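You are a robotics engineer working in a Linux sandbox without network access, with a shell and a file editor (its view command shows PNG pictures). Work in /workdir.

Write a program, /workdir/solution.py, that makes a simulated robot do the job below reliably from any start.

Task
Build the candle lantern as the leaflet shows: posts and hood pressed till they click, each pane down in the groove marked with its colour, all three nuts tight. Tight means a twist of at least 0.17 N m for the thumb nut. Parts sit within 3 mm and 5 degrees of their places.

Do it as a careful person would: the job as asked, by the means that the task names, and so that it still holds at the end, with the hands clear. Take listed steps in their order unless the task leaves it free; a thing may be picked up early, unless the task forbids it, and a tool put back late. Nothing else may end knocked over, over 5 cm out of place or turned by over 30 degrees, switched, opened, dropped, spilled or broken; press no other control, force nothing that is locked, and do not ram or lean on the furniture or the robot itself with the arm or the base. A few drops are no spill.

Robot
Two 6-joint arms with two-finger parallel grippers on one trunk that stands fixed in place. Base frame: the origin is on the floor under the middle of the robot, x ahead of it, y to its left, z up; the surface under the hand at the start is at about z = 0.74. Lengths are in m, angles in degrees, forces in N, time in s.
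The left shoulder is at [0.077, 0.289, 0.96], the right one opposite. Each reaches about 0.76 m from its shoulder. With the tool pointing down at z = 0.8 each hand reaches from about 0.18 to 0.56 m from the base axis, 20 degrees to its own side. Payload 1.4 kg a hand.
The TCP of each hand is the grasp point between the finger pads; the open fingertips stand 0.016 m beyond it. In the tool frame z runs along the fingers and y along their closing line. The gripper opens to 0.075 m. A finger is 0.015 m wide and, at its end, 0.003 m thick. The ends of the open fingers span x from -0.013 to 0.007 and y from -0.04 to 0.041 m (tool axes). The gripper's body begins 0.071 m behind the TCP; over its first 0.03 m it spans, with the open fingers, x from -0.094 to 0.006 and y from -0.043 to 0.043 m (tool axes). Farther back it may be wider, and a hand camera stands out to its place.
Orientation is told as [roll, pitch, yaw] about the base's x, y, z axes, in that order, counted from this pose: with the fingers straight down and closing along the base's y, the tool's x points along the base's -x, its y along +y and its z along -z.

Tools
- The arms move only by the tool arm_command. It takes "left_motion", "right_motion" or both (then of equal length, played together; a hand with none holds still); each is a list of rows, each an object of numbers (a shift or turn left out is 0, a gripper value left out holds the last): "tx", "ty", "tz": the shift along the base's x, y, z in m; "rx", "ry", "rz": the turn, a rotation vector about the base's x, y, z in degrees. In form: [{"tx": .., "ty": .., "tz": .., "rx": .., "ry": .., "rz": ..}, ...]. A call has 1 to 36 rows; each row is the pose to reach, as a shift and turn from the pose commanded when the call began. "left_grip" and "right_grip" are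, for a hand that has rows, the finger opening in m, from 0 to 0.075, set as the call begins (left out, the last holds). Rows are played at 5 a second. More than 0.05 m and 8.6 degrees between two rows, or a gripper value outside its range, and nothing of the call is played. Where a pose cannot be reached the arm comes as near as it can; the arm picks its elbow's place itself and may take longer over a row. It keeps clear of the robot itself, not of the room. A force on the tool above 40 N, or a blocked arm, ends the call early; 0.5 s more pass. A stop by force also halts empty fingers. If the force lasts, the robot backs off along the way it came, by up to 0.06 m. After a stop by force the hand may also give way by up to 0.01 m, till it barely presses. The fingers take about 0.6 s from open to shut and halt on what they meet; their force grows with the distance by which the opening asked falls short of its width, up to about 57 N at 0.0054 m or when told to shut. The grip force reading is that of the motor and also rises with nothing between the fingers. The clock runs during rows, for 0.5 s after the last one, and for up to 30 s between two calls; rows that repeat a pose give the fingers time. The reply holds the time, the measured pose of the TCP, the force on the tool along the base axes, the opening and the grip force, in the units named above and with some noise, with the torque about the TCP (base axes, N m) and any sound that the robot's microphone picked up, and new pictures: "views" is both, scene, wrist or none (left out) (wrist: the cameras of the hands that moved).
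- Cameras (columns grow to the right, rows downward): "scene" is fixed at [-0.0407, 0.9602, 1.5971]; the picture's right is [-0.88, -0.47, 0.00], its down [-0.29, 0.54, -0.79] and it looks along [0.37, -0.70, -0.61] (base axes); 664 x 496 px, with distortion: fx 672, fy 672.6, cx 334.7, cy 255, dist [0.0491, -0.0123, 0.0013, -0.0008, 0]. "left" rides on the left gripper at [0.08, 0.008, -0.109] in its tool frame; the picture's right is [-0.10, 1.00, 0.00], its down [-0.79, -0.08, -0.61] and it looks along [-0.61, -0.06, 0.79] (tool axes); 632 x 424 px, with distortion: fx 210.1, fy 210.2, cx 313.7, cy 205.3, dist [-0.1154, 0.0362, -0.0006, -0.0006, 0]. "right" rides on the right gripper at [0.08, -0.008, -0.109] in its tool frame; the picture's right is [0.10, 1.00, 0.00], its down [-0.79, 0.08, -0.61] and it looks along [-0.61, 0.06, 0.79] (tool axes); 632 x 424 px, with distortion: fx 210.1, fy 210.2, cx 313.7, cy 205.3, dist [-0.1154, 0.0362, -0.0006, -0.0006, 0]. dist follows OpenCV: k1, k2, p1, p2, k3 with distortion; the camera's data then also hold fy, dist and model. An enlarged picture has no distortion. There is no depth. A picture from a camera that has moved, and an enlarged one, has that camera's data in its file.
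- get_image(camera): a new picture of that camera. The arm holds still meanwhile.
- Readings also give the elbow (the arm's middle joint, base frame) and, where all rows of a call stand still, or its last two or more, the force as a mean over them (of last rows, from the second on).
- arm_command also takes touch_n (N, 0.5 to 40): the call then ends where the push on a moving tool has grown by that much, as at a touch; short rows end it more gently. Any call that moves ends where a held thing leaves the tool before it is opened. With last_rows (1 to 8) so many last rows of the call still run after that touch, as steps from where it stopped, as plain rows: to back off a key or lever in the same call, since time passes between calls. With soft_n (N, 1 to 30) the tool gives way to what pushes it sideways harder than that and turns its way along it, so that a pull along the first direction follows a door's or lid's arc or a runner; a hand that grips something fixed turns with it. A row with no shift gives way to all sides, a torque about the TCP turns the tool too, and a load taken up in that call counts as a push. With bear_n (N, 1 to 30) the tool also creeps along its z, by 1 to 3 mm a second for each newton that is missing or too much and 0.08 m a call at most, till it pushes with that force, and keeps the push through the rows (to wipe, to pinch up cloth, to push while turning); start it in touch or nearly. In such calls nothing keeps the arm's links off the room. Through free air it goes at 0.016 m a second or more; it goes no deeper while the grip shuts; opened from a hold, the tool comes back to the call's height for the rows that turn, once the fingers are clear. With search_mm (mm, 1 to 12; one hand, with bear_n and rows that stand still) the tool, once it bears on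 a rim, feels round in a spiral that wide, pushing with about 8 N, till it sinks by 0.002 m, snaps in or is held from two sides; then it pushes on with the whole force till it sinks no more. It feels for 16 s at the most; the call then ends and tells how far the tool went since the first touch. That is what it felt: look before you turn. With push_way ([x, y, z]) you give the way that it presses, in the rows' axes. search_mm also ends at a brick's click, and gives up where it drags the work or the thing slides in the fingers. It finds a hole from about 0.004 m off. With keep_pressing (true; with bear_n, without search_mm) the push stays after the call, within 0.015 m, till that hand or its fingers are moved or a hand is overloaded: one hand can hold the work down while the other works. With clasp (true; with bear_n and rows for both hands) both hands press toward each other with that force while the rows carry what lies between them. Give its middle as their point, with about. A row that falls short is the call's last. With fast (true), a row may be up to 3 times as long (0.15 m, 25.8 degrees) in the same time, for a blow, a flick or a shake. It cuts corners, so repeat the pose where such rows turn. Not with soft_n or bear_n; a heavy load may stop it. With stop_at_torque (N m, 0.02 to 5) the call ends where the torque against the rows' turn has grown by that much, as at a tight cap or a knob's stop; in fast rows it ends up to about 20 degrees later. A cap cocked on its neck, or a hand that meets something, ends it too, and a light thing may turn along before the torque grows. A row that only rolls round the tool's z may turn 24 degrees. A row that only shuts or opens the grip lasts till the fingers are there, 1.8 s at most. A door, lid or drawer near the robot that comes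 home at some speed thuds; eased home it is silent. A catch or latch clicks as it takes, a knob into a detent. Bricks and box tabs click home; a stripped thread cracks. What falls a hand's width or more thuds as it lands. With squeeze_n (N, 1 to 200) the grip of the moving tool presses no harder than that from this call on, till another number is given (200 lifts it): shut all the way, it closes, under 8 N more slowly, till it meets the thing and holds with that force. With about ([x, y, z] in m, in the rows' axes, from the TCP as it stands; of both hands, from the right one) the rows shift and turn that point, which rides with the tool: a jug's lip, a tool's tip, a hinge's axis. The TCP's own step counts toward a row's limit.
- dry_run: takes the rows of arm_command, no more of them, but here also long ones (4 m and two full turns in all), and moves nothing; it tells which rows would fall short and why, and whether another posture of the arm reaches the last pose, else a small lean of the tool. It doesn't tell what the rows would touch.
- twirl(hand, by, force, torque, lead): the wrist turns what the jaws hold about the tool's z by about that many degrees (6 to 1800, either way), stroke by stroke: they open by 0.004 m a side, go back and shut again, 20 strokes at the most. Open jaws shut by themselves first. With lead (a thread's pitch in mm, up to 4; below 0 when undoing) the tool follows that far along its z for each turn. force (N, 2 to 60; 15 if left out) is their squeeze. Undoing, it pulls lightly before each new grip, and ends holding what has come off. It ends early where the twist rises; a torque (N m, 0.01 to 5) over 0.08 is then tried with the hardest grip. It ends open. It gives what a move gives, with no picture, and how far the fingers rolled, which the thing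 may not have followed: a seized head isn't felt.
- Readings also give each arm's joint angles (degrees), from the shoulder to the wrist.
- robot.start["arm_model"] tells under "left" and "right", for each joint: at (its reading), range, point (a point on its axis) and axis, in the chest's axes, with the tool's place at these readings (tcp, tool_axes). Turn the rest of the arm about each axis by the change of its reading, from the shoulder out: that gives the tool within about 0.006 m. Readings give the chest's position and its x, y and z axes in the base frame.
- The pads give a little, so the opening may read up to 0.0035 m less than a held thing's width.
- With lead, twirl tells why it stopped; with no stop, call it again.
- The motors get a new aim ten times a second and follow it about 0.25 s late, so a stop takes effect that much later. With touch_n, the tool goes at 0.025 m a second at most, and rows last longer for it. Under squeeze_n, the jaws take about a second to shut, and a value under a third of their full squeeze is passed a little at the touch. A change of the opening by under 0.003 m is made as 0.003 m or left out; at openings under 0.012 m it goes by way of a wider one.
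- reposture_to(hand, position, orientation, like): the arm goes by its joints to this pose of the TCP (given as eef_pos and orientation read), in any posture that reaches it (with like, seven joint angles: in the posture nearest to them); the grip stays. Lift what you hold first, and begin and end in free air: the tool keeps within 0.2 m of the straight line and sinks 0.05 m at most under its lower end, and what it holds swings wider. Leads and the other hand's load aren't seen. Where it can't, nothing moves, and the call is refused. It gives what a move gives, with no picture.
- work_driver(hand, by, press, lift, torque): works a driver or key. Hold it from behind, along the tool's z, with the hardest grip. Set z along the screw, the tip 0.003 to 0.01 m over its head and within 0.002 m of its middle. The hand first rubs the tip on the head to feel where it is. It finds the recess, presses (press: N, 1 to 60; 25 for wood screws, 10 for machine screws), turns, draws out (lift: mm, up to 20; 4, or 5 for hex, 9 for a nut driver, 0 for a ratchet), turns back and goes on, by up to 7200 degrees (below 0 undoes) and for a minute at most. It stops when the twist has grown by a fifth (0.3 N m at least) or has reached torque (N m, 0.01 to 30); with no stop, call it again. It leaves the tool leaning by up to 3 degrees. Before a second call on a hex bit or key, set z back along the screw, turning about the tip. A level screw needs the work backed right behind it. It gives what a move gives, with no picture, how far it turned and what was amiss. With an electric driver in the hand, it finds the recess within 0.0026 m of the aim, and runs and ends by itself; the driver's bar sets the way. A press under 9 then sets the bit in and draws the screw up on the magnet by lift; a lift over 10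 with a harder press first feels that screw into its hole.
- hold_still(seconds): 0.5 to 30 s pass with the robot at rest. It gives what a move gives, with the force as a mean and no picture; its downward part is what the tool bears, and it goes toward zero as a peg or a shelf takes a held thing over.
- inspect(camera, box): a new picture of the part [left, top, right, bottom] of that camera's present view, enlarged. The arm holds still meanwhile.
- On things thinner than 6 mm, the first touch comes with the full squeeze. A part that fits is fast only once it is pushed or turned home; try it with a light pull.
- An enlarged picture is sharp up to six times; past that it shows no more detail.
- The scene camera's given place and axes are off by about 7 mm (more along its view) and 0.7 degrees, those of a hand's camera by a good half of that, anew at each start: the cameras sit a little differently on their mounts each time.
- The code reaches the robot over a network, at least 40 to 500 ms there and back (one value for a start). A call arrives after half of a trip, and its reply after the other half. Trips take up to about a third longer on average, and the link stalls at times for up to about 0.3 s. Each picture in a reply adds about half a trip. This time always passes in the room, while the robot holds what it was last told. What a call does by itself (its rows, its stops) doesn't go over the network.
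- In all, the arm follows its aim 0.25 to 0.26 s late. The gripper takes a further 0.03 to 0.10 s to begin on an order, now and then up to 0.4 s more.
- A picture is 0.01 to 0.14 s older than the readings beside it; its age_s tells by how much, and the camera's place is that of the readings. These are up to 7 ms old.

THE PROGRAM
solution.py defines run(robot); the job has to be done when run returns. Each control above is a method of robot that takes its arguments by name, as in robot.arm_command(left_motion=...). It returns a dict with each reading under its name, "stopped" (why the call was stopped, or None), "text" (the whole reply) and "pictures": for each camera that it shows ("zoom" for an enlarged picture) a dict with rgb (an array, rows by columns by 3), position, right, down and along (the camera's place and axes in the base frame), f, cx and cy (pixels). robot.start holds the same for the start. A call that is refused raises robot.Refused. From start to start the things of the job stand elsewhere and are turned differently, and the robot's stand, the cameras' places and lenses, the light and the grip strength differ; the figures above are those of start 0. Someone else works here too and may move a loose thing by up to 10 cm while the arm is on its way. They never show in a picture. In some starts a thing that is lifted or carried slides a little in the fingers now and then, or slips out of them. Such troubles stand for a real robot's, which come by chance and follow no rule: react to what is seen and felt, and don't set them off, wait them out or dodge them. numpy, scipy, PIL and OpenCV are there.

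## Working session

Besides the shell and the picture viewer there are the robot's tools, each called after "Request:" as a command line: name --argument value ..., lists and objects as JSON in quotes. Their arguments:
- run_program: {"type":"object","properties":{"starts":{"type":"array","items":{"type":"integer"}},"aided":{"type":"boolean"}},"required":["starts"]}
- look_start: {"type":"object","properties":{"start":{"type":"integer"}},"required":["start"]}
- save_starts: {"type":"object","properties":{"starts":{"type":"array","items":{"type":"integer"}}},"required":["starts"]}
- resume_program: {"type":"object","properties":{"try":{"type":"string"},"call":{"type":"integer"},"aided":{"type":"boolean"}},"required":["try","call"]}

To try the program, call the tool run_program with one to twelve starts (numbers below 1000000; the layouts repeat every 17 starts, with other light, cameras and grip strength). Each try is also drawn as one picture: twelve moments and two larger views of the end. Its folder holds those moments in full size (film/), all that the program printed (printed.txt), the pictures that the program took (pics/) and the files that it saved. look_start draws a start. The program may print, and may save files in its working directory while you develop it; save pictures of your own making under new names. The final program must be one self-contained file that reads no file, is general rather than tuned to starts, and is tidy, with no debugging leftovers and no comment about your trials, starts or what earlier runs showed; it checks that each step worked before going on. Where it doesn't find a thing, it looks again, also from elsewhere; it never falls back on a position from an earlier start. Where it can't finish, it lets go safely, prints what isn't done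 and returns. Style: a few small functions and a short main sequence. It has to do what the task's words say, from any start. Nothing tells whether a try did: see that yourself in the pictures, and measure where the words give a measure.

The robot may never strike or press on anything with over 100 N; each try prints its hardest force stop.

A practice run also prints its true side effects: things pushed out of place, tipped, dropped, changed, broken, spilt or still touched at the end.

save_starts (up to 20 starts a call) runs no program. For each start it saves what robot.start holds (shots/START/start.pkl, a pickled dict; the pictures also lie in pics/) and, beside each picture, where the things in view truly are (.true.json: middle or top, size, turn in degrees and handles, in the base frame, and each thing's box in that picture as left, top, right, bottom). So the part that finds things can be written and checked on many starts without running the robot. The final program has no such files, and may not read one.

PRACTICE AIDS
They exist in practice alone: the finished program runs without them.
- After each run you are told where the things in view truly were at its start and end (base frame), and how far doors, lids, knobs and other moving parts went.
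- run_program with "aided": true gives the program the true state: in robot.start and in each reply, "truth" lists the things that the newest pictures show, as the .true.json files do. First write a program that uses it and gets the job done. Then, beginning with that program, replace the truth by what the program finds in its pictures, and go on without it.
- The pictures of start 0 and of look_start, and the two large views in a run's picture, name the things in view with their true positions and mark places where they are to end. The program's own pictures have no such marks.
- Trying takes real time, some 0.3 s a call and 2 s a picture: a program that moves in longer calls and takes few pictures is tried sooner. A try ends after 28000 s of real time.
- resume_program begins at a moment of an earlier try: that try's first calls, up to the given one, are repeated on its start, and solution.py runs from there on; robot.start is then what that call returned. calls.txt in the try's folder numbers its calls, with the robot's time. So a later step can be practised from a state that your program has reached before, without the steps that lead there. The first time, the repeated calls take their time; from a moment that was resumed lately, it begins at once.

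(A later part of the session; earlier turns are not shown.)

View /workdir/runs/020_start4/film.png

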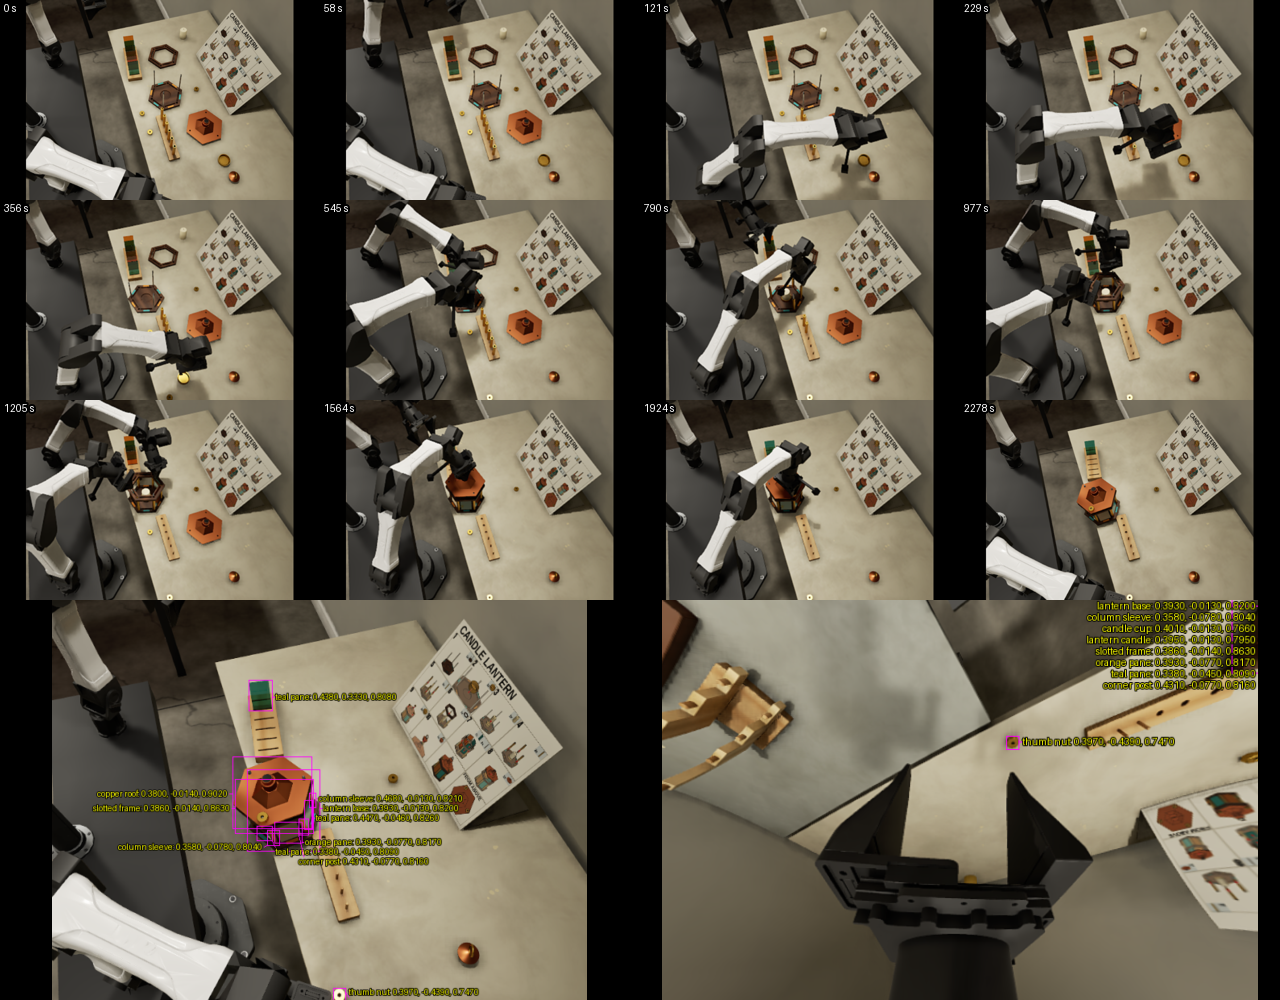

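```bash
cd /workdir && L=runs/020_start4/log.txt; grep -E "BASE WAY|WAY|PLAN|ASIDE|PASS" $L | sed -E 's/ [0-9]+s cpu[0-9]+//; s/np.float64//g' | cut -c1-120 | awk 'NR<60' | grep -v "PLAN \(sleeve\|post\)"; echo; sed -n '/RAKE nut/,/c953/p' $L | sed -E 's/ [0-9]+s cpu[0-9]+//; s/np.float64//g' | cut -c1-200; grep -E "fit#.*look_closely" $L | head -3 | cut -c1-200; sed -n '/c151 .*MISHAP/,/c185/p' $L | grep -E "fit#|pinched" | cut -c1-150
```

```text
[c92] ASIDE nut [((0.06), 10), ((0.06), 10), ((0.44), 26)]
[c107] BASE WAY 0.30582786874946477 18 left [0.434 0.04 ]
[c127] PLAN cup inf 90
[c127] ASIDE cup [((0.97), 34), ((0.97), 34), ((0.97), 34)]
[c142] WAY cup 4.929623841353564 right 26
[c159] PLAN cup 4.929585937727169 26
[c159] WAY cup 4.929585937727169 right 26
[c175] PLAN cup 4.929687132229683 26
[c175] WAY cup 4.929687132229683 right 26
[c204] PLAN candle 6.555139781893919 65
[c204] ASIDE candle [((4.9), 65), ((5.09), 65), (inf, 90)]
[c220] WAY candle 0.20828825999791817 left 18
[c246] WAY sleeve 0.4372867989609046 right 26
[c279] WAY sleeve 1.2055572289968828 right 42
[c309] WAY sleeve 0.425783033821441 right 26
[c336] WAY post 0.4948314872217212 right 26
[c364] WAY post 0.06677038030020307 right 10
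[c392] WAY post 0.428171428828191 right 26
[c428] PLAN frame 0.18246143821466498 10
[c428] WAY frame 0.18246143821466498 left 10
[c465] PLAN pane inf 90
[c465] PASS 1.8136144100938267 inf
[c517] WAY pane 1.3199086237393622 right 34
[c553] PLAN pane 1.3736408299595353 34
[c553] WAY pane 1.3736408299595353 left 34
[c601] PLAN pane 0.7410450163812421 26
[c601] WAY pane 0.7410450163812421 left 26
[c637] PLAN pane 0.26391259284771035 18
[c637] WAY pane 0.26391259284771035 left 18
[c674] PLAN pane 0.5026480867673572 18
[c674] WAY pane 0.5026480867673572 left 18
[c721] PLAN pane inf 90
[c721] PASS inf inf
[c721] WAY pane inf None 90
[c734] PLAN pane inf 90
[c734] PASS inf inf
[c734] WAY pane inf None 90
[c744] PLAN pane inf 90
[c744] PASS inf inf
[c744] WAY pane inf None 90
[c754] PLAN pane inf 90
[c754] PASS inf inf
[c754] WAY pane inf None 90
[c764] PLAN pane inf 90
[c764] PASS inf inf
[c764] WAY pane inf None 90
[c767] PLAN roof 1.004355939389324 34
[c767] WAY roof 1.004355939389324 right 34
[c795] PLAN nut 0.205229395492098 18
[c795] WAY nut 0.205229395492098 right 18
[c942] PLAN nut 33.85483199552352 54
[c942] ASIDE nut [(inf, 90), ((35.63), 54), ((35.62), 54)]
[c961] PLAN nut 0.20398419401033907 18

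[c942] RAKE nut [(3.4), (1.6), (26.2), (0.6), (3.2), (2.2), (1.4), (1.6), (0.5), (0.7), (0.5), (1.3)]
[c942] travel right cost 0.63 rows 50 of 9
[c944]     glide right miss [ 0.07  0.07 -0.32 -0.28 -0.09 -0.04] lead [-0.1  1.   1.  -1.  -1.  -1. ] mm [-1.5 -0.7 -2.2] w 0.00
[c945]   fit#523 reach_for nut right q=0.60 at [0.7069 0.0141 0.7401] d [0.1 0.5 0.1] [ 0.  0. -0.]
[c946]     glide right miss [-0.06  0.07  0.46 -0.72 -0.02 -0.11] lead [ 1.   1.  -1.  -1.  -1.  -0.9] mm [0.3 0.8 1.9] w 0.00
[c947]     glide right miss [ 0.11  0.09  0.49 -0.65 -0.12 -0.07] lead [ 0.4  1.  -1.  -1.  -1.  -1. ] mm [ 1.5 -0.8  2.6] w 0.00
[c948]     glide right miss [ 0.03 -0.35  0.57  0.   -0.17 -0.04] lead [ 1.  1.  1. -1. -1. -1.] mm [ 1.6 -0.1  0.6] w 0.00
[c949]     glide right miss [ 0.02 -0.27  0.58 -0.18 -0.12 -0.11] lead [ 1. -1.  1. -1. -1. -1.] mm [ 1.2 -0.2 -0.1] w 0.00
[c951]     glide right miss [ 0.27 -1.5  -0.24 -1.05  2.82 -0.96] lead [-1. -1.  1.  1.  1.  1.] mm [ -2.7 -13.6 -22.9] w 0.00
[c951] travel right cost 201.19 rows 30 of 8
[c951] MISHAP ('nut', None, array([ 0.653, -0.012,  0.74 ])) Trouble('no free way') ['persist', 'install', 'bring', 'move_aside', 'draw_near', 'find_again', 'searching_views', 'view_from_above', 'go_a
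[c953]     glide right miss [ 0.27 -2.74 -1.01 -2.42  3.6  -1.58] lead [ 0.  -1.   1.   1.   1.  -0.8] mm [-11.7 -22.  -45.8] w 0.00
[c123 300s cpu45]   fit#71 look_closely base left q=0.67 at [0.4409 0.0377 0.7402] d [ 3.8 -6.7  0.2] [0.  0.  6.6]
[c996 2109s cpu275]   fit#588 look_closely base right q=0.19 at [ 0.3863 -0.0111  0.7411] d [-1.5 -0.4  1.1] [ 0.  -0.1  1.3]
[c998 2112s cpu275]   fit#589 look_closely base right q=0.18 at [ 0.3902 -0.0106  0.7397] d [ 1.5 -0.1 -0.3] [-0.2 -0.3  3.6]
[c157 371s cpu52]   fit#77 candidates base left q=0.67 at [0.4405 0.0369 0.7398] d [ 0.5 -3.1 -0.2] [-0.  -0.1  0. ]
[c159 376s cpu52]   fit#78 find_again cup right q=0.00 at [0.4405 0.0369 0.751 ] d [0. 0. 0.] [0. 0. 0.]
[c159 376s cpu52]   fit#79 candidates cup right q=0.60 at [ 0.4782 -0.3866  0.7399] d [-1.8  1.4 -0.1] [-0.  -0.1 -0.2]
[c162 386s cpu54]   fit#80 reach_for cup right q=0.54 at [ 0.4784 -0.3868  0.7401] d [ 0.2 -0.2  0.1] [-0.  0. -0.]
[c167 395s cpu54] pinched cup 0.0
[c173 408s cpu55]   fit#81 candidates base left q=0.67 at [0.4417 0.0386 0.74  ] d [ 1.7 -1.4  0. ] [ 0.  -0.1  0.1]
[c175 412s cpu55]   fit#82 find_again cup right q=0.00 at [0.4417 0.0386 0.751 ] d [0. 0. 0.] [0. 0. 0.]
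[c175 412s cpu55]   fit#83 candidates cup right q=0.42 at [ 0.4921 -0.4234  0.7394] d [ 0.1  0.6 -0.6] [ 0.1  0.1 -0. ]
[c178 422s cpu57]   fit#84 reach_for cup right q=0.53 at [ 0.4914 -0.4237  0.7402] d [-0.6 -0.2  0.2] [-0.1  0.  -0. ]
[c183 431s cpu57] pinched cup 0.0493
[c189 448s cpu58]   fit#85 register base right q=0.55 at [0.442  0.0376 0.7395] d [ 0.3 -1.1 -0.5] [-0.1 -0.  -0.1]
[c189 448s cpu59]   fit#86 register base left q=0.64 at [0.4399 0.0369 0.7398] d [-2.1 -0.6  0.3] [ 0.1  0.1 -0.2]
[c189 448s cpu59]   fit#87 measure cup right+left q=0.50 at [0.4409 0.0383 0.7662] d [-0.1 -0.7  0.2] [ 0.4 -0.1 -0. ]
[c189 448s cpu59]   fit#88 measure cup right+left q=0.50 at [0.4411 0.0382 0.7661] d [ 0.  -0.7  0.1] [ 0.6 -0.1 -0. ]
[c192 451s cpu59]   fit#89 register base right q=0.57 at [0.4415 0.0382 0.7395] d [-0.5  0.6  0. ] [-0.   0.1  0. ]
[c192 451s cpu59]   fit#90 register base left q=0.62 at [0.4397 0.0371 0.74  ] d [-1.8 -1.1  0.4] [ 0.2  0.1 -0.3]
[c192 451s cpu60]   fit#91 measure cup right+left q=0.50 at [0.4417 0.0391 0.7644] d [ 0.2  0.1 -0. ] [ 0.2 -0.1 -0. ]
[c192 451s cpu60]   fit#92 measure cup right+left q=0.50 at [0.4418 0.0391 0.7644] d [ 0.3  0.1 -0.1] [ 0.3  0.  -0. ]
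[c196 455s cpu60]   fit#93 register base right q=0.55 at [0.4421 0.0376 0.7396] d [ 0.6 -0.6  0.1] [-0.  -0.  -0.1]
[c196 455s cpu60]   fit#94 register base left q=0.64 at [0.4398 0.0368 0.7398] d [-2.3 -0.8  0.2] [ 0.2  0.1 -0.2]
[c196 455s cpu60]   fit#95 measure cup right+left q=0.49 at [0.4425 0.0379 0.7592] d [-0.  -0.2 -0.1] [ 0.1 -0.  -0. ]
[c196 455s cpu60]   fit#96 measure cup right+left q=0.49 at [0.4426 0.0379 0.7592] d [-0.  -0.3 -0.1] [ 0.2  0.1 -0. ]
[c204 465s cpu61]   fit#97 register base right q=0.58 at [0.4436 0.036  0.7402] d [ 1.5 -1.5  0.6] [ 0.1  0.  -0.2]
[c204 465s cpu61]   fit#98 register base left q=0.63 at [0.4395 0.0367 0.7401] d [-4.1  0.7 -0.2] [0.  0.1 0. ]
[c204 465s cpu61]   fit#99 measure cup right+left q=0.57 at [0.4433 0.0359 0.7511] d [ 1.5 -1.2  0.6] [ 0.3  0.  -0. ]
[c204 465s cpu61]   fit#100 measure cup right+left q=0.57 at [0.4434 0.0358 0.7511] d [ 1.6 -1.2  0.6] [ 0.5 -0.1 -0. ]
[c207 481s cpu63]   fit#101 reach_for candle left q=0.69 at [0.7805 0.3977 0.7407] d [0.2 0.2 0.7] [ 0.2  0.1 -0. ]
[c212 490s cpu63] pinched candle 0.0388
[c216 503s cpu65]   fit#102 see_held candle left q=0.79 at [0.3988 0.4617 0.7605] d [ 0.5  0.2 -0.8] [ 0.5 -0.6 -0. ]
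[c222 517s cpu66]   fit#103 reach_for candle left q=0.64 at [0.4002 0.4606 0.7402] d [-0.5  1.5  0.2] [-0.2  0.4 -0. ]
[c225 523s cpu66] pinched candle 0.0388
[c231 541s cpu68]   fit#104 register base left q=0.67 at [0.4412 0.0379 0.7401] d [-2.4  1.9  0.1] [0.  0.  0.3]
[c231 541s cpu68]   fit#105 register base right q=0.56 at [0.4419 0.0377 0.7399] d [ 0.7 -0.3 -0.2] [-0.1  0.   0. ]
[c231 541s cpu69]   fit#106 measure candle left+right q=0.37 at [0.4427 0.0357 0.7809] d [-0.1 -0.  -0.2] [ 0.2  0.2 -0. ]
[c231 541s cpu69]   fit#107 measure candle left+right q=0.83 at [0.4427 0.0354 0.767 ] d [ -0.2  -0.3 -14.2] [-0.1 -0.  -0. ]
[c235 545s cpu69]   fit#108 register base left q=0.68 at [0.4412 0.0381 0.7399] d [ 0.1  0.1 -0.2] [-0.1  0.   0.1]
[c235 545s cpu69]   fit#109 register base right q=0.55 at [0.4417 0.0377 0.74  ] d [ 0.5 -0.4  0.1] [-0.1  0.1 -0. ]
[c235 545s cpu69]   fit#110 measure candle left+right q=0.86 at [0.4407 0.0372 0.7761] d [ 0.  -0.  -0.1] [0. 0. 0.]
[c235 545s cpu70]   fit#111 measure candle left+right q=0.86 at [0.4407 0.0372 0.776 ] d [ 0.  -0.  -0.1] [ 0.1  0.1 -0. ]
[c238 548s cpu70]   fit#112 register base left q=0.66 at [0.4413 0.0378 0.7402] d [ 0.  -0.2  0.3] [ 0.  -0.1  0. ]
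[c238 548s cpu70]   fit#113 register base right q=0.56 at [0.4417 0.0377 0.74  ] d [ 0.4 -0.2 -0.2] [-0.1  0.1 -0.1]
[c238 548s cpu70]   fit#114 measure candle left+right q=0.84 at [0.4405 0.0375 0.774 ] d [ 0. -0.  0.] [0. 0. 0.]
[c238 548s cpu70]   fit#115 measure candle left+right q=0.84 at [0.4405 0.0375 0.774 ] d [0. 0. 0.] [ 0.  0. -0.]
[c246 559s cpu71]   fit#116 register base left q=0.65 at [0.442  0.0389 0.7399] d [ 0.8  1.  -0.3] [-0.   0.1  0.1]
[c246 559s cpu71]   fit#117 register base right q=0.56 at [0.442  0.0373 0.7398] d [-0.  -1.5 -0.1] [-0.1  0.  -0.2]
[c246 559s cpu71]   fit#118 measure candle left+right q=0.79 at [0.4414 0.0386 0.7538] d [ 0.3 -0.1  0.4] [ 0.   0.5 -0. ]
[c246 559s cpu71]   fit#119 measure candle left+right q=0.79 at [0.4412 0.0386 0.7538] d [ 0.1 -0.1  0.4] [-0.   0.7  0. ]
[c249 572s cpu73]   fit#120 reach_for sleeve right q=0.52 at [ 0.4739 -0.2063  0.7559] d [-0.5  0.1 -0.1] [-0.   0.1  0. ]
[c252 577s cpu73] pinched sleeve 0.012
[c258 592s cpu74]   fit#121 register base right q=0.64 at [0.4423 0.0376 0.7395] d [ 0.2 -1.2 -0.5] [ 0.1 -0.1 -0.3]
[c258 592s cpu75]   fit#122 register base left q=0.68 at [0.4417 0.038  0.7393] d [-0.5  0.4 -0.2] [-0.1  0.1  0.2]
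[c258 592s cpu75]   fit#123 measure sleeve right+left q=0.76 at [ 0.462  -0.0341  0.8993] d [ 0.8  0.3 -0.2] [ 0.2 -0.3  0. ]
[c258 592s cpu75]   fit#124 measure sleeve right+left q=0.77 at [ 0.4621 -0.0341  0.8991] d [ 0.9  0.4 -0.4] [ 0.2 -0.4 -0. ]
[c261 595s cpu75]   fit#125 register base right q=0.64 at [0.4421 0.038  0.7396] d [-0.2  0.4  0.1] [ 0.  -0.   0.1]
[c261 595s cpu75]   fit#126 register base left q=0.67 at [0.4417 0.038  0.7394] d [-0.4  0.  -0.2] [-0.1  0.2  0.1]
[c261 595s cpu75]   fit#127 measure sleeve right+left q=0.76 at [ 0.4612 -0.0342  0.8965] d [ 0.1  0.  -0.2] [ 0.1 -0.1  0. ]
[c261 595s cpu76]   fit#128 measure sleeve right+left q=0.76 at [ 0.4612 -0.0342  0.8965] d [ 0.1 -0.  -0.2] [ 0.1 -0.2 -0. ]
[c266 600s cpu76]   fit#129 register base right q=0.64 at [0.4418 0.0384 0.7394] d [-0.3  0.4 -0.2] [0. 0. 0.]
[c266 600s cpu76]   fit#130 register base left q=0.67 at [0.4416 0.0381 0.7393] d [-0.2 -0.3 -0.1] [-0.1  0.2  0.1]
[c266 600s cpu76]   fit#131 measure sleeve right+left q=0.76 at [ 0.4586 -0.0353  0.8901] d [ 0.   0.  -0.1] [-0. -0. -0.]
[c266 600s cpu76]   fit#132 measure sleeve right+left q=0.77 at [ 0.4586 -0.0354  0.8901] d [ 0.   0.  -0.1] [-0. -0.  0.]
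[c271 606s cpu77]   fit#133 register base right q=0.64 at [0.442  0.0382 0.7395] d [ 0.2 -0.2  0.1] [-0. -0. -0.]
[c271 606s cpu77]   fit#134 register base left q=0.69 at [0.442  0.0381 0.7395] d [-0.  -0.1  0. ] [-0.1  0.1  0.1]
[c271 606s cpu77]   fit#135 measure sleeve right+left q=0.77 at [ 0.4594 -0.0343  0.8927] d [-0.  -0.   0.1] [ 0. -0. -0.]
[c271 606s cpu77]   fit#136 measure sleeve right+left q=0.77 at [ 0.4594 -0.0343  0.8928] d [-0.  -0.   0.1] [-0. -0.  0.]
[c279 619s cpu77]   fit#137 register base right q=0.63 at [0.4429 0.0368 0.7396] d [ 0.9 -1.5  0.1] [-0.1  0.1 -0.2]
[c279 619s cpu78]   fit#138 register base left q=0.66 at [0.4422 0.0382 0.7396] d [-0.8  1.5 -0.1] [-0.   0.1  0.2]
[c279 619s cpu78]   fit#139 measure sleeve right+left q=0.65 at [ 0.4605 -0.0354  0.7551] d [ 0.4 -0.3  0.2] [0.  0.1 0. ]
[c279 619s cpu78]   fit#140 measure sleeve right+left q=0.65 at [ 0.4606 -0.0355  0.7552] d [ 0.5 -0.3  0.3] [ 0.   0.1 -0. ]
[c282 633s cpu79]   fit#141 reach_for sleeve right q=0.53 at [ 0.4728 -0.2434  0.756 ] d [-0.2 -1.  -0. ] [-0.  -0.1 -0. ]
[c285 638s cpu79] pinched sleeve 0.0119
[c291 654s cpu81]   fit#142 register base right q=0.64 at [0.4421 0.0382 0.7397] d [-0.8  1.4 -0.3] [-0.   0.   0.2]
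[c291 654s cpu81]   fit#143 register base left q=0.61 at [0.4409 0.0383 0.7397] d [-1.3  0.1  0. ] [ 0.1  0.  -0. ]
[c291 654s cpu81]   fit#144 measure sleeve right+left q=0.72 at [0.4985 0.0883 0.8986] d [ 0.9  0.8 -0.6] [ 0.1 -0.1  0. ]
[c291 654s cpu81]   fit#145 measure sleeve right+left q=0.73 at [0.4986 0.0882 0.8986] d [ 1.1  0.7 -0.6] [ 0.  -0.1  0. ]
[c296 660s cpu81]   fit#146 register base right q=0.64 at [0.4413 0.0392 0.7393] d [-0.8  1.  -0.4] [-0.   0.   0.2]
[c296 660s cpu82]   fit#147 register base left q=0.61 at [0.4407 0.0382 0.7397] d [-0.6 -1.   0.4] [ 0.1 -0.  -0.2]
[c296 660s cpu82]   fit#148 measure sleeve right+left q=0.72 at [0.4954 0.0915 0.8952] d [ 0.1  0.  -0.2] [-0.  0.  0.]
[c296 660s cpu82]   fit#149 measure sleeve right+left q=0.72 at [0.4954 0.0914 0.8952] d [ 0.2 -0.  -0.2] [-0.1 -0.  -0. ]
[c301 665s cpu82]   fit#150 register base right q=0.65 at [0.4421 0.0383 0.7393] d [ 0.8 -0.9 -0. ] [-0.   0.1 -0.1]
[c301 665s cpu82]   fit#151 register base left q=0.60 at [0.4406 0.038  0.7398] d [-1.5 -0.3  0.5] [ 0.1 -0.1 -0.2]
[c301 665s cpu82]   fit#152 measure sleeve right+left q=0.70 at [0.4954 0.0906 0.8923] d [ 0.3  0.2 -0.3] [-0.1  0.1  0. ]
[c301 665s cpu83]   fit#153 measure sleeve right+left q=0.70 at [0.4954 0.0906 0.8923] d [ 0.3  0.2 -0.3] [-0.1  0.1 -0. ]
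[c309 678s cpu83]   fit#154 register base right q=0.62 at [0.4423 0.0378 0.7394] d [ 0.2 -0.5  0.2] [ 0.1 -0.3 -0.2]
[c309 678s cpu83]   fit#155 register base left q=0.58 at [0.4406 0.0371 0.7396] d [-1.7 -0.7  0.2] [-0.   0.2 -0. ]
[c309 678s cpu83]   fit#156 measure sleeve right+left q=0.68 at [0.4957 0.0894 0.755 ] d [-0.3 -0.2  0.7] [ 0.3 -0.1  0. ]
[c309 678s cpu83]   fit#157 measure sleeve right+left q=0.69 at [0.4956 0.0895 0.7551] d [-0.4 -0.1  0.8] [ 0.4 -0.1  0. ]
[c312 692s cpu85]   fit#158 reach_for sleeve right q=0.55 at [ 0.4718 -0.2779  0.756 ] d [ 0.3  0.5 -0. ] [-0.1 -0.4  0. ]
[c315 697s cpu85] pinched sleeve 0.012
[c321 713s cpu86]   fit#159 register base right q=0.65 at [0.442  0.0381 0.74  ] d [-0.3  0.3 -0. ] [ 0.2 -0.1  0.1]
[c321 713s cpu87]   fit#160 register base left q=0.65 at [0.4402 0.0378 0.7397] d [-1.8 -0.3 -0.3] [-0.1  0.2 -0.1]
[c321 713s cpu87]   fit#161 measure sleeve right+left q=0.74 at [0.3719 0.0586 0.8993] d [ 0.1  0.1 -0. ] [ 0.1 -0.1  0. ]
[c321 713s cpu87]   fit#162 measure sleeve right+left q=0.74 at [0.3719 0.0586 0.8993] d [0.2 0.1 0.1] [ 0.2 -0.3 -0. ]
[c324 716s cpu87]   fit#163 register base right q=0.64 at [0.4422 0.0376 0.7399] d [ 0.2 -0.5 -0.1] [ 0. -0. -0.]
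[c324 716s cpu87]   fit#164 register base left q=0.65 at [0.4403 0.0375 0.7397] d [-1.8 -0.1 -0.2] [-0.1  0.3 -0.1]
[c324 716s cpu87]   fit#165 measure sleeve right+left q=0.72 at [0.3716 0.0577 0.8966] d [ 0.1  0.1 -0. ] [ 0.1 -0.1  0. ]
[c324 716s cpu88]   fit#166 measure sleeve right+left q=0.72 at [0.3716 0.0577 0.8967] d [ 0.1  0.1 -0. ] [ 0.1 -0.1 -0. ]
[c328 720s cpu88]   fit#167 register base right q=0.64 at [0.4422 0.0374 0.7394] d [ 0.  -0.2 -0.4] [-0.  0. -0.]
[c328 720s cpu88]   fit#168 register base left q=0.64 at [0.4402 0.0375 0.7396] d [-2.1  0.1  0.2] [-0.1  0.2 -0.1]
[c328 720s cpu88]   fit#169 measure sleeve right+left q=0.71 at [0.3716 0.0577 0.8925] d [-0. -0.  0.] [-0.  0.  0.]
< truncated lines 170-573 >
...ene q=0.21 at [0.4055 0.0298 0.7395] d [ -2.5 -18.2  -0.5] [ 0.2 -0.1  6. ]
[c994 2074s cpu254]   fit#545 candidates base scene q=0.16 at [ 0.3879 -0.0762  0.742 ] d [-4.1 11.8  2. ] [-0.2 -0.4 -2.3]
[c994 2074s cpu256]   fit#546 candidates base scene q=0.38 at [ 0.3878 -0.0106  0.7404] d [-4.2 13.4  0.4] [-0.1 -0.9  8.5]
[c994 2074s cpu256]   fit#547 candidates base scene q=0.13 at [ 0.385  -0.0771  0.741 ] d [ 9.  10.9  1. ] [-0.2  0.  -5.3]
[c994 2074s cpu256]   fit#548 candidates base scene q=0.19 at [0.4068 0.0399 0.74  ] d [-1.2 -0.1  0. ] [-0.1  0.1  2.6]
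[c994 2074s cpu257]   fit#549 candidates base scene q=0.14 at [ 0.4267 -0.0808  0.7389] d [-13.3  -0.8  -1.1] [ -0.1   0.  -15.6]
[c994 2074s cpu257]   fit#550 candidates base scene q=0.09 at [ 0.8086 -0.1546  0.7398] d [-7.4  5.4 -0.2] [-0.  -0.1 12.9]
[c994 2074s cpu258]   fit#551 candidates base left q=0.10 at [0.3905 0.3186 0.741 ] d [-1.5 -1.4  1. ] [-0.  -0.  -1.1]
[c994 2074s cpu259]   fit#552 candidates base left q=0.09 at [0.7235 0.0669 0.7393] d [-4.5 -5.1 -0.7] [ 0.1 -0.1 -4.5]
[c994 2074s cpu259]   fit#553 candidates base left q=0.04 at [0.5154 0.3119 0.7396] d [  3.4 -16.1  -0.4] [ 0.  -0.  -5.3]
[c994 2074s cpu259]   fit#554 candidates base left q=0.08 at [0.6564 0.0898 0.7392] d [  8.4 -14.2  -0.8] [ -0.2   0.  -12.2]
[c994 2074s cpu259]   fit#555 candidates base left q=0.10 at [ 0.7766 -0.0004  0.7436] d [  0.6 -16.4   3.6] [ 0.  -0.  14.5]
[c994 2074s cpu261]   fit#556 candidates base right q=0.10 at [ 0.7118 -0.2225  0.7416] d [7.8 1.5 1.6] [-0.1  0.1 -3.1]
[c994 2074s cpu261]   fit#557 candidates base right q=0.05 at [ 0.7077 -0.3203  0.7403] d [ 3.7 -0.3  0.3] [ 0. -0. -3.]
[c994 2074s cpu261]   fit#558 candidates base right q=0.08 at [ 0.4321 -0.0417  0.7392] d [-7.9 30.3 -0.8] [  0.2  -0.2 -14. ]
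[c994 2074s cpu261]   fit#559 candidates base right q=0.09 at [ 0.4888 -0.0151  0.7399] d [ 0.8  0.9 -0.1] [-0.  -0.1 -8.2]
[c994 2074s cpu261]   fit#560 candidates base right q=0.02 at [ 0.6289 -0.3378  0.7405] d [ 4.9 -9.8  0.5] [ -0.   0. -18.]
[c994 2074s cpu262]   fit#561 candidates base left q=0.21 at [0.8121 0.1722 0.7393] d [-3.9 -3.8 -0.7] [ 0.3  0.1 -3.9]
[c994 2074s cpu262]   fit#562 candidates base left q=0.19 at [ 0.8477 -0.0075  0.7408] d [15.7 -7.5  0.8] [ 0.   0.3 10. ]
[c994 2074s cpu262]   fit#563 candidates base left q=0.18 at [ 0.812  -0.0662  0.744 ] d [12.  -2.2  4. ] [  0.3  -0.1 -13.6]
[c994 2074s cpu263]   fit#564 candidates base left q=0.16 at [0.7763 0.0414 0.741 ] d [0.3 1.4 1. ] [-0.1 -0.3  6.7]
[c994 2074s cpu263]   fit#565 candidates base left q=0.09 at [0.7469 0.2067 0.7375] d [-5.1 -1.3 -2.5] [-0.  -0.1 -2.6]
[c994 2074s cpu264]   fit#566 candidates base right q=0.14 at [ 0.8333 -0.1152  0.7373] d [ 1.3 -3.2 -2.7] [-0.  -0.1 24.8]
[c994 2074s cpu264]   fit#567 candidates base right q=0.09 at [ 0.7777 -0.0793  0.7466] d [9.7 0.7 6.6] [ 0.1 -0.  26.6]
[c994 2074s cpu265]   fit#568 candidates base right q=0.08 at [ 0.7297 -0.1792  0.7364] d [ 1.7  4.8 -3.6] [  0.1   0.1 -19.5]
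[c994 2074s cpu265]   fit#569 candidates base right q=0.03 at [ 0.827  -0.5607  0.7398] d [ 3.   7.3 -0.2] [-0.1  0.1 -9.6]
[c994 2074s cpu265]   fit#570 candidates base right q=0.09 at [ 0.8019 -0.1535  0.7441] d [ 1.9 14.5  4.1] [ 0.1 -0.1 -2.5]
[c994 2074s cpu267]   fit#571 candidates base left q=0.27 at [ 0.3878 -0.0151  0.7406] d [-4.2  0.9  0.6] [ 0.2 -0.7  1.3]
[c994 2074s cpu267]   fit#572 candidates base left q=0.14 at [ 0.4139 -0.0737  0.7373] d [-26.1  -1.7  -2.7] [ 0.  -0.1  2.1]
[c994 2074s cpu268]   fit#573 candidates base right q=0.22 at [ 0.3887 -0.013   0.7416] d [-19.3   3.    1.6] [-0.2 -0.9  8.2]
[c994 2074s cpu268]   fit#574 candidates base right q=0.14 at [0.4682 0.0296 0.7408] d [-3.8 -2.4  0.8] [ 0.2 -0.   6.3]
[c994 2074s cpu268]   fit#575 candidates base right q=0.08 at [ 0.3387 -0.0357  0.7384] d [ -5.3 -11.7  -1.6] [ 0.2 -0.4 13.9]
[c994 2074s cpu269]   fit#576 candidates base right q=0.14 at [0.3975 0.0289 0.7381] d [ -2.5 -19.1  -1.9] [ 0.2 -0.   2.3]
[c994 2074s cpu269]   fit#577 candidates base right q=0.12 at [0.4443 0.0891 0.7399] d [-3.7 -6.9 -0.1] [-0.5 -0.1  5.2]
[c994 2074s cpu272]   fit#578 candidates base left q=0.15 at [ 0.8218 -0.1779  0.7425] d [-2.2 -1.9  2.5] [-0.  -0.2  2.6]
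[c994 2074s cpu272]   fit#579 candidates base left q=0.08 at [ 0.7182 -0.4904  0.7354] d [-9.8 -2.4 -4.6] [-0.   0.1  1.6]
[c994 2074s cpu272]   fit#580 candidates base left q=0.20 at [0.8439 0.1244 0.7355] d [ 11.9 -11.6  -4.5] [-0.3  0.2  0.6]
[c994 2074s cpu272]   fit#581 candidates base left q=0.07 at [ 0.7441 -0.426   0.738 ] d [-7.9 -2.  -2. ] [ 0.   0.2 28.9]
[c994 2074s cpu272]   fit#582 candidates base left q=0.16 at [ 0.7997 -0.0729  0.7421] d [ 7.7 -0.9  2.1] [ 0.3 -0.3 -1.1]
[c994 2074s cpu274]   fit#583 candidates base right q=0.16 at [0.8304 0.045  0.7438] d [-1.6 -3.   3.8] [-0.1  0.3  9.4]
[c994 2074s cpu274]   fit#584 candidates base right q=0.14 at [ 0.83   -0.0578  0.7398] d [ 6.  -1.8 -0.2] [-0.2  0.   1. ]
[c994 2074s cpu274]   fit#585 candidates base right q=0.09 at [0.7722 0.004  0.7357] d [-11.8   4.   -4.3] [-0.1 -0.1 15.5]
[c994 2074s cpu274]   fit#586 candidates base right q=0.17 at [0.8451 0.1183 0.7455] d [13.1  6.3  5.5] [-0.1  0.1 -8.1]
[c994 2074s cpu274]   fit#587 candidates base right q=0.09 at [ 0.7283 -0.0487  0.7382] d [ 8.3 -0.7 -1.8] [-0.1  0.   7.8]
[c996 2109s cpu275]   fit#588 look_closely base right q=0.19 at [ 0.3863 -0.0111  0.7411] d [-1.5 -0.4  1.1] [ 0.  -0.1  1.3]
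[c998 2112s cpu275]   fit#589 look_closely base right q=0.18 at [ 0.3902 -0.0106  0.7397] d [ 1.5 -0.1 -0.3] [-0.2 -0.3  3.6]
[c1000 2115s cpu275]   fit#590 look_closely base right q=0.20 at [ 0.3908 -0.0115  0.7399] d [ 3.   3.5 -0.1] [-0.4 -0.3  9.4]
[c1002 2117s cpu276]   fit#591 look_closely base right q=0.16 at [ 0.3978 -0.0099  0.7406] d [7.9 4.3 0.6] [-0.1 -0.   5. ]
[c1004 2120s cpu276]   fit#592 look_closely base right q=0.20 at [ 0.3886 -0.0112  0.7402] d [-0.1  1.8  0.2] [-0.  -0.2  0.5]
[c1009 2134s cpu278]   fit#593 candidates base left q=0.23 at [ 0.3897 -0.0145  0.741 ] d [5.7 1.5 1. ] [ 0.2 -0.5  1. ]
[c1009 2134s cpu278]   fit#594 candidates base left q=0.13 at [ 0.4744 -0.0581  0.7365] d [ 2.4 -2.1 -3.5] [-0.2 -0.1  2.4]
[c1013 2141s cpu283]   fit#595 candidates base left+scene+scene+scene q=0.31 at [ 0.3889 -0.0117  0.7433] d [-3.1  4.3  3.3] [ 0.  -1.6  7.6]
[c1013 2141s cpu283]   fit#596 candidates base left+scene+scene+scene q=0.12 at [ 0.3854 -0.0789  0.7369] d [ 1.4  1.1 -3.1] [-0.2 -0.5 -0. ]
[c1013 2141s cpu284]   fit#597 candidates base left+scene+scene+scene q=0.19 at [0.4057 0.0274 0.7397] d [ -2.3 -20.6  -0.3] [-0.4 -0.1  5.5]
[c1021 2161s cpu297]   fit#598 candidates base left+scene+scene+scene+left+right+left+right q=0.29 at [ 0.3898 -0.0126  0.7448] d [-2.2  3.4  4.8] [-0
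[c1021 2161s cpu298]   fit#599 candidates base left+scene+scene+scene+left+right+left+right q=0.09 at [0.3433 0.511  0.7356] d [ -0.7 -17.   -4.4] [ 0
[c1021 2161s cpu298]   fit#600 candidates base left+scene+scene+scene+left+right+left+right q=0.12 at [0.3174 0.5813 0.7391] d [ 5.4 -2.7 -0.9] [  0. 
[c1021 2161s cpu299]   fit#601 candidates base left+scene+scene+scene+left+right+left+right q=0.10 at [ 0.378  -0.0848  0.7387] d [-6.  -4.8 -1.3] [-0
[c1033 2215s cpu321]   fit#602 candidates base left+scene+scene+scene+left+right+left+right+left+right+left+right q=0.26 at [ 0.3888 -0.0119  0.7433] 
[c1033 2215s cpu322]   fit#603 candidates base left+scene+scene+scene+left+right+left+right+left+right+left+right q=0.08 at [0.3432 0.5106 0.7353] d [
[c1033 2215s cpu322]   fit#604 candidates base left+scene+scene+scene+left+right+left+right+left+right+left+right q=0.06 at [0.3174 0.5804 0.738 ] d [
[c1033 2215s cpu323]   fit#605 candidates base left+scene+scene+scene+left+right+left+right+left+right+left+right q=0.10 at [ 0.3821 -0.0779  0.7352] 
[c1033 2215s cpu324]   fit#606 candidates base left+scene+scene+scene+left+right+left+right+left+right+left+right q=0.07 at [0.2735 0.5065 0.7369] d [
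[c1033 2215s cpu325]   fit#607 candidates base left q=0.23 at [ 0.3897 -0.0145  0.741 ] d [5.7 1.5 1. ] [ 0.2 -0.5  1. ]
[c1033 2215s cpu325]   fit#608 candidates base left q=0.13 at [ 0.4744 -0.0581  0.7365] d [ 2.4 -2.1 -3.5] [-0.2 -0.1  2.4]
[c1033 2215s cpu327]   fit#609 candidates base scene q=0.21 at [0.4059 0.0271 0.7398] d [-2.1  3.1 -0.2] [-0.4 -0.2  5.2]
[c1033 2215s cpu328]   fit#610 candidates base scene q=0.09 at [0.3437 0.5194 0.7369] d [-0.3 -8.6 -3.1] [ 0.1  0.1 -0.3]
[c1033 2215s cpu328]   fit#611 candidates base scene q=0.14 at [0.317  0.592  0.7409] d [5.  8.  0.9] [ -0.    0.3 -10.6]
[c1033 2215s cpu328]   fit#612 candidates base scene q=0.08 at [0.2812 0.4984 0.7391] d [ 1.2 -5.6 -0.9] [ 0.1 -0.1  9.4]
[c1033 2215s cpu328]   fit#613 candidates base scene q=0.07 at [0.3438 0.4837 0.7417] d [-0.2 19.7  1.7] [-0.1  0.5 -0.5]
[c1033 2215s cpu330]   fit#614 candidates base scene q=0.36 at [ 0.3885 -0.0105  0.7409] d [-3.5 13.5  0.9] [-0.  -0.6  7.8]
[c1033 2215s cpu330]   fit#615 candidates base scene q=0.21 at [0.4057 0.0301 0.7396] d [ -2.3 -17.9  -0.4] [ 0.3 -0.2  6.1]
[c1033 2215s cpu330]   fit#616 candidates base scene q=0.16 at [ 0.3879 -0.0764  0.7421] d [-4.1 11.6  2.1] [-0.1 -0.4 -2.3]
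[c1033 2215s cpu332]   fit#617 candidates base scene q=0.38 at [ 0.3879 -0.0105  0.7404] d [-4.1 13.5  0.4] [-0.1 -0.9  8.5]
[c1033 2215s cpu332]   fit#618 candidates base scene q=0.13 at [ 0.379  -0.0819  0.7414] d [-5.   6.1  1.4] [-0.  -0.1  5.1]
[c1033 2215s cpu333]   fit#619 candidates base scene q=0.20 at [0.4074 0.04   0.7396] d [-0.6 -0.  -0.4] [-0.2  0.   3.1]
[c1033 2215s cpu333]   fit#620 candidates base scene q=0.10 at [ 0.8082 -0.1544  0.7403] d [-7.8  5.6  0.3] [-0.  -0.  13.7]
[c1033 2215s cpu333]   fit#621 candidates base scene q=0.09 at [ 0.4182 -0.1558  0.7381] d [10.2 -3.8 -1.9] [ 0.  -0.  -3.9]
[c1033 2215s cpu335]   fit#622 candidates base left q=0.10 at [0.389  0.3215 0.7382] d [-3.   1.5 -1.8] [-0.  -0.1 12.8]
[c1033 2215s cpu335]   fit#623 candidates base left q=0.12 at [0.7076 0.0766 0.7413] d [  3.6 -11.4   1.3] [ 0.1 -0.  -7.5]
[c1033 2215s cpu335]   fit#624 candidates base left q=0.13 at [0.7802 0.1555 0.7413] d [ 4.2 11.5  1.3] [-0.  -0.   1.2]
[c1033 2215s cpu335]   fit#625 candidates base left q=0.04 at [0.5056 0.3696 0.741 ] d [-6.4 17.6  1. ] [ -0.4   0.1 -18.5]
[c1033 2215s cpu335]   fit#626 candidates base left q=0.02 at [0.7536 0.3817 0.7406] d [  9.6 -10.3   0.6] [ 0.   0.  -8.6]
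[c1033 2215s cpu338]   fit#627 candidates base right q=0.28 at [ 0.8339 -0.1167  0.741 ] d [1.9 3.3 1. ] [ 0.1 -0.  15.2]
[c1033 2215s cpu338]   fit#628 candidates base right q=0.07 at [ 0.7307 -0.1527  0.741 ] d [ 2.7 15.3  1. ] [ -0.1  -0.1 -25.3]
[c1033 2215s cpu338]   fit#629 candidates base right q=0.09 at [ 0.7082 -0.0576  0.7412] d [-3.8  6.4  1.2] [ 0.1  0.  10.8]
[c1033 2215s cpu338]   fit#630 candidates base right q=0.04 at [ 0.6534 -0.0912  0.7419] d [13.4 12.8  1.9] [ 0.1  0.2 12.6]
[c1033 2215s cpu338]   fit#631 candidates base right q=0.04 at [ 0.6068 -0.454   0.7428] d [14.8 -6.   2.8] [-0.   0.2 -8.7]
[c1033 2215s cpu339]   fit#632 candidates base left q=0.16 at [0.8419 0.1844 0.7389] d [ 9.9  0.4 -1.1] [  0.2  -0.1 -17. ]
[c1033 2215s cpu339]   fit#633 candidates base left q=0.20 at [ 0.7901 -0.0422  0.7372] d [-1.9  5.8 -2.8] [-0.  -0.4  4.7]
[c1033 2215s cpu339]   fit#634 candidates base left q=0.17 at [0.8365 0.0283 0.7398] d [ 4.5 12.3 -0.2] [ -0.2  -0.3 -18.8]
[c1033 2215s cpu340]   fit#635 candidates base left q=0.14 at [0.773  0.0482 0.7425] d [5.  0.2 2.5] [-0.1 -0.4 -9.6]
[c1033 2215s cpu340]   fit#636 candidates base left q=0.13 at [0.7906 0.1931 0.7454] d [22.6 -6.9  5.4] [0.2 0.5 3.5]
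[c1033 2215s cpu341]   fit#637 candidates base right q=0.12 at [ 0.8502 -0.155   0.7411] d [18.2 13.   1.1] [-0.1 -0.   5.4]
[c1033 2215s cpu341]   fit#638 candidates base right q=0.15 at [ 0.8364 -0.0879  0.7421] d [20.4  0.1  2.1] [ 0.3  0.2 -4.6]
[c1033 2215s cpu342]   fit#639 candidates base right q=0.09 at [ 0.7206 -0.1837  0.7372] d [ 0.6 -7.7 -2.8] [-0.   0.  12.6]
[c1033 2215s cpu342]   fit#640 candidates base right q=0.04 at [ 0.8238 -0.5331  0.7402] d [-0.2 -5.1  0.2] [ 0.   0.  -1.6]
[c1033 2215s cpu342]   fit#641 candidates base right q=0.07 at [ 0.823  -0.5943  0.7418] d [-1.   5.7  1.8] [-0.1 -0.1  0.4]
[c1033 2215s cpu343]   fit#642 candidates base left q=0.23 at [ 0.3847 -0.02    0.7386] d [-15.3  -4.   -1.4] [-0.1 -0.3 -5.5]
[c1033 2215s cpu346]   fit#643 candidates base right q=0.16 at [0.409  0.0256 0.7393] d [-7.  17.6 -0.7] [ 0.5 -0.1  4.4]
[c1033 2215s cpu346]   fit#644 candidates base right q=0.10 at [0.5252 0.0903 0.7404] d [5.2 2.3 0.4] [ 0.2  0.2 -0.3]
[c1033 2215s cpu346]   fit#645 candidates base right q=0.14 at [0.4535 0.1608 0.7387] d [-10.5   0.8  -1.3] [ 0.1 -0.2 15.5]
[c1033 2215s cpu346]   fit#646 candidates base right q=0.09 at [ 0.4057 -0.0388  0.7386] d [ 5.7 17.2 -1.4] [ -0.   -0.  -19.6]
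[c1033 2215s cpu346]   fit#647 candidates base right q=0.12 at [0.4373 0.0961 0.7411] d [5.3 0.1 1.1] [ 0.1  0.1 -1.5]
[c1033 2215s cpu349]   fit#648 candidates base left q=0.16 at [ 0.8375 -0.1839  0.7396] d [ 5.5  0.1 -0.4] [0.1 0.2 7.4]
[c1033 2215s cpu350]   fit#649 candidates base left q=0.07 at [ 0.7128 -0.4793  0.7385] d [ 0.8  0.7 -1.5] [-0.  -0.2  1.7]
[c1033 2215s cpu350]   fit#650 candidates base left q=0.19 at [0.8409 0.1243 0.7349] d [  8.9 -11.7  -5.1] [-0.5 -0.2  0.6]
[c1033 2215s cpu350]   fit#651 candidates base left q=0.21 at [ 0.8525 -0.0793  0.7405] d [20.5  8.7  0.5] [ 0.2 -0.1  5.8]
[c1033 2215s cpu350]   fit#652 candidates base left q=0.12 at [ 0.8365 -0.2529  0.7392] d [ 4.5 -4.9 -0.8] [-0.2  0.4 -1.2]
[c1033 2215s cpu352]   fit#653 candidates base right q=0.15 at [ 0.8438 -0.0771  0.7387] d [11.8 10.9 -1.3] [-0.2  0.2 10.6]
[c1033 2215s cpu352]   fit#654 candidates base right q=0.10 at [0.8253 0.2625 0.7392] d [-6.7 14.5 -0.8] [ 0.1  0.2 11.6]
[c1033 2215s cpu352]   fit#655 candidates base right q=0.09 at [ 0.8389 -0.1778  0.7383] d [ 6.9 -1.8 -1.7] [-0.  -0.  -5.8]
[c1033 2215s cpu352]   fit#656 candidates base right q=0.07 at [ 0.7909 -0.1255  0.7426] d [14.9  2.5  2.6] [ -0.1   0.2 -13.1]
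[c1033 2215s cpu352]   fit#657 candidates base right q=0.09 at [0.8213 0.1954 0.7435] d [13.3 11.4  3.5] [  0.    0.3 -12.7]
[c1035 2250s cpu353]   fit#658 look_closely base right q=0.20 at [ 0.3882 -0.0105  0.7397] d [ 0.3  0.1 -0.3] [-0.1 -0.1  0.1]
[c1037 2252s cpu353]   fit#659 look_closely base right q=0.17 at [ 0.3856 -0.0116  0.7396] d [-2.9 -1.2 -0.4] [-0.2 -0.2  4. ]
[c1039 2260s cpu354]   fit#660 look_closely base right q=0.12 at [ 0.8442 -0.1137  0.7399] d [10.3  3.1 -0.1] [0.2 0.1 2.9]
[c1041 2267s cpu354]   fit#661 look_closely base right q=0.20 at [ 0.3909 -0.0114  0.7402] d [6.2 8.6 0.2] [-0.5 -0.2 15.6]
[c1043 2270s cpu354]   fit#662 look_closely base right q=0.21 at [ 0.3917 -0.0105  0.74  ] d [2. 4. 0.] [-0.3 -0.3  9.6]
```

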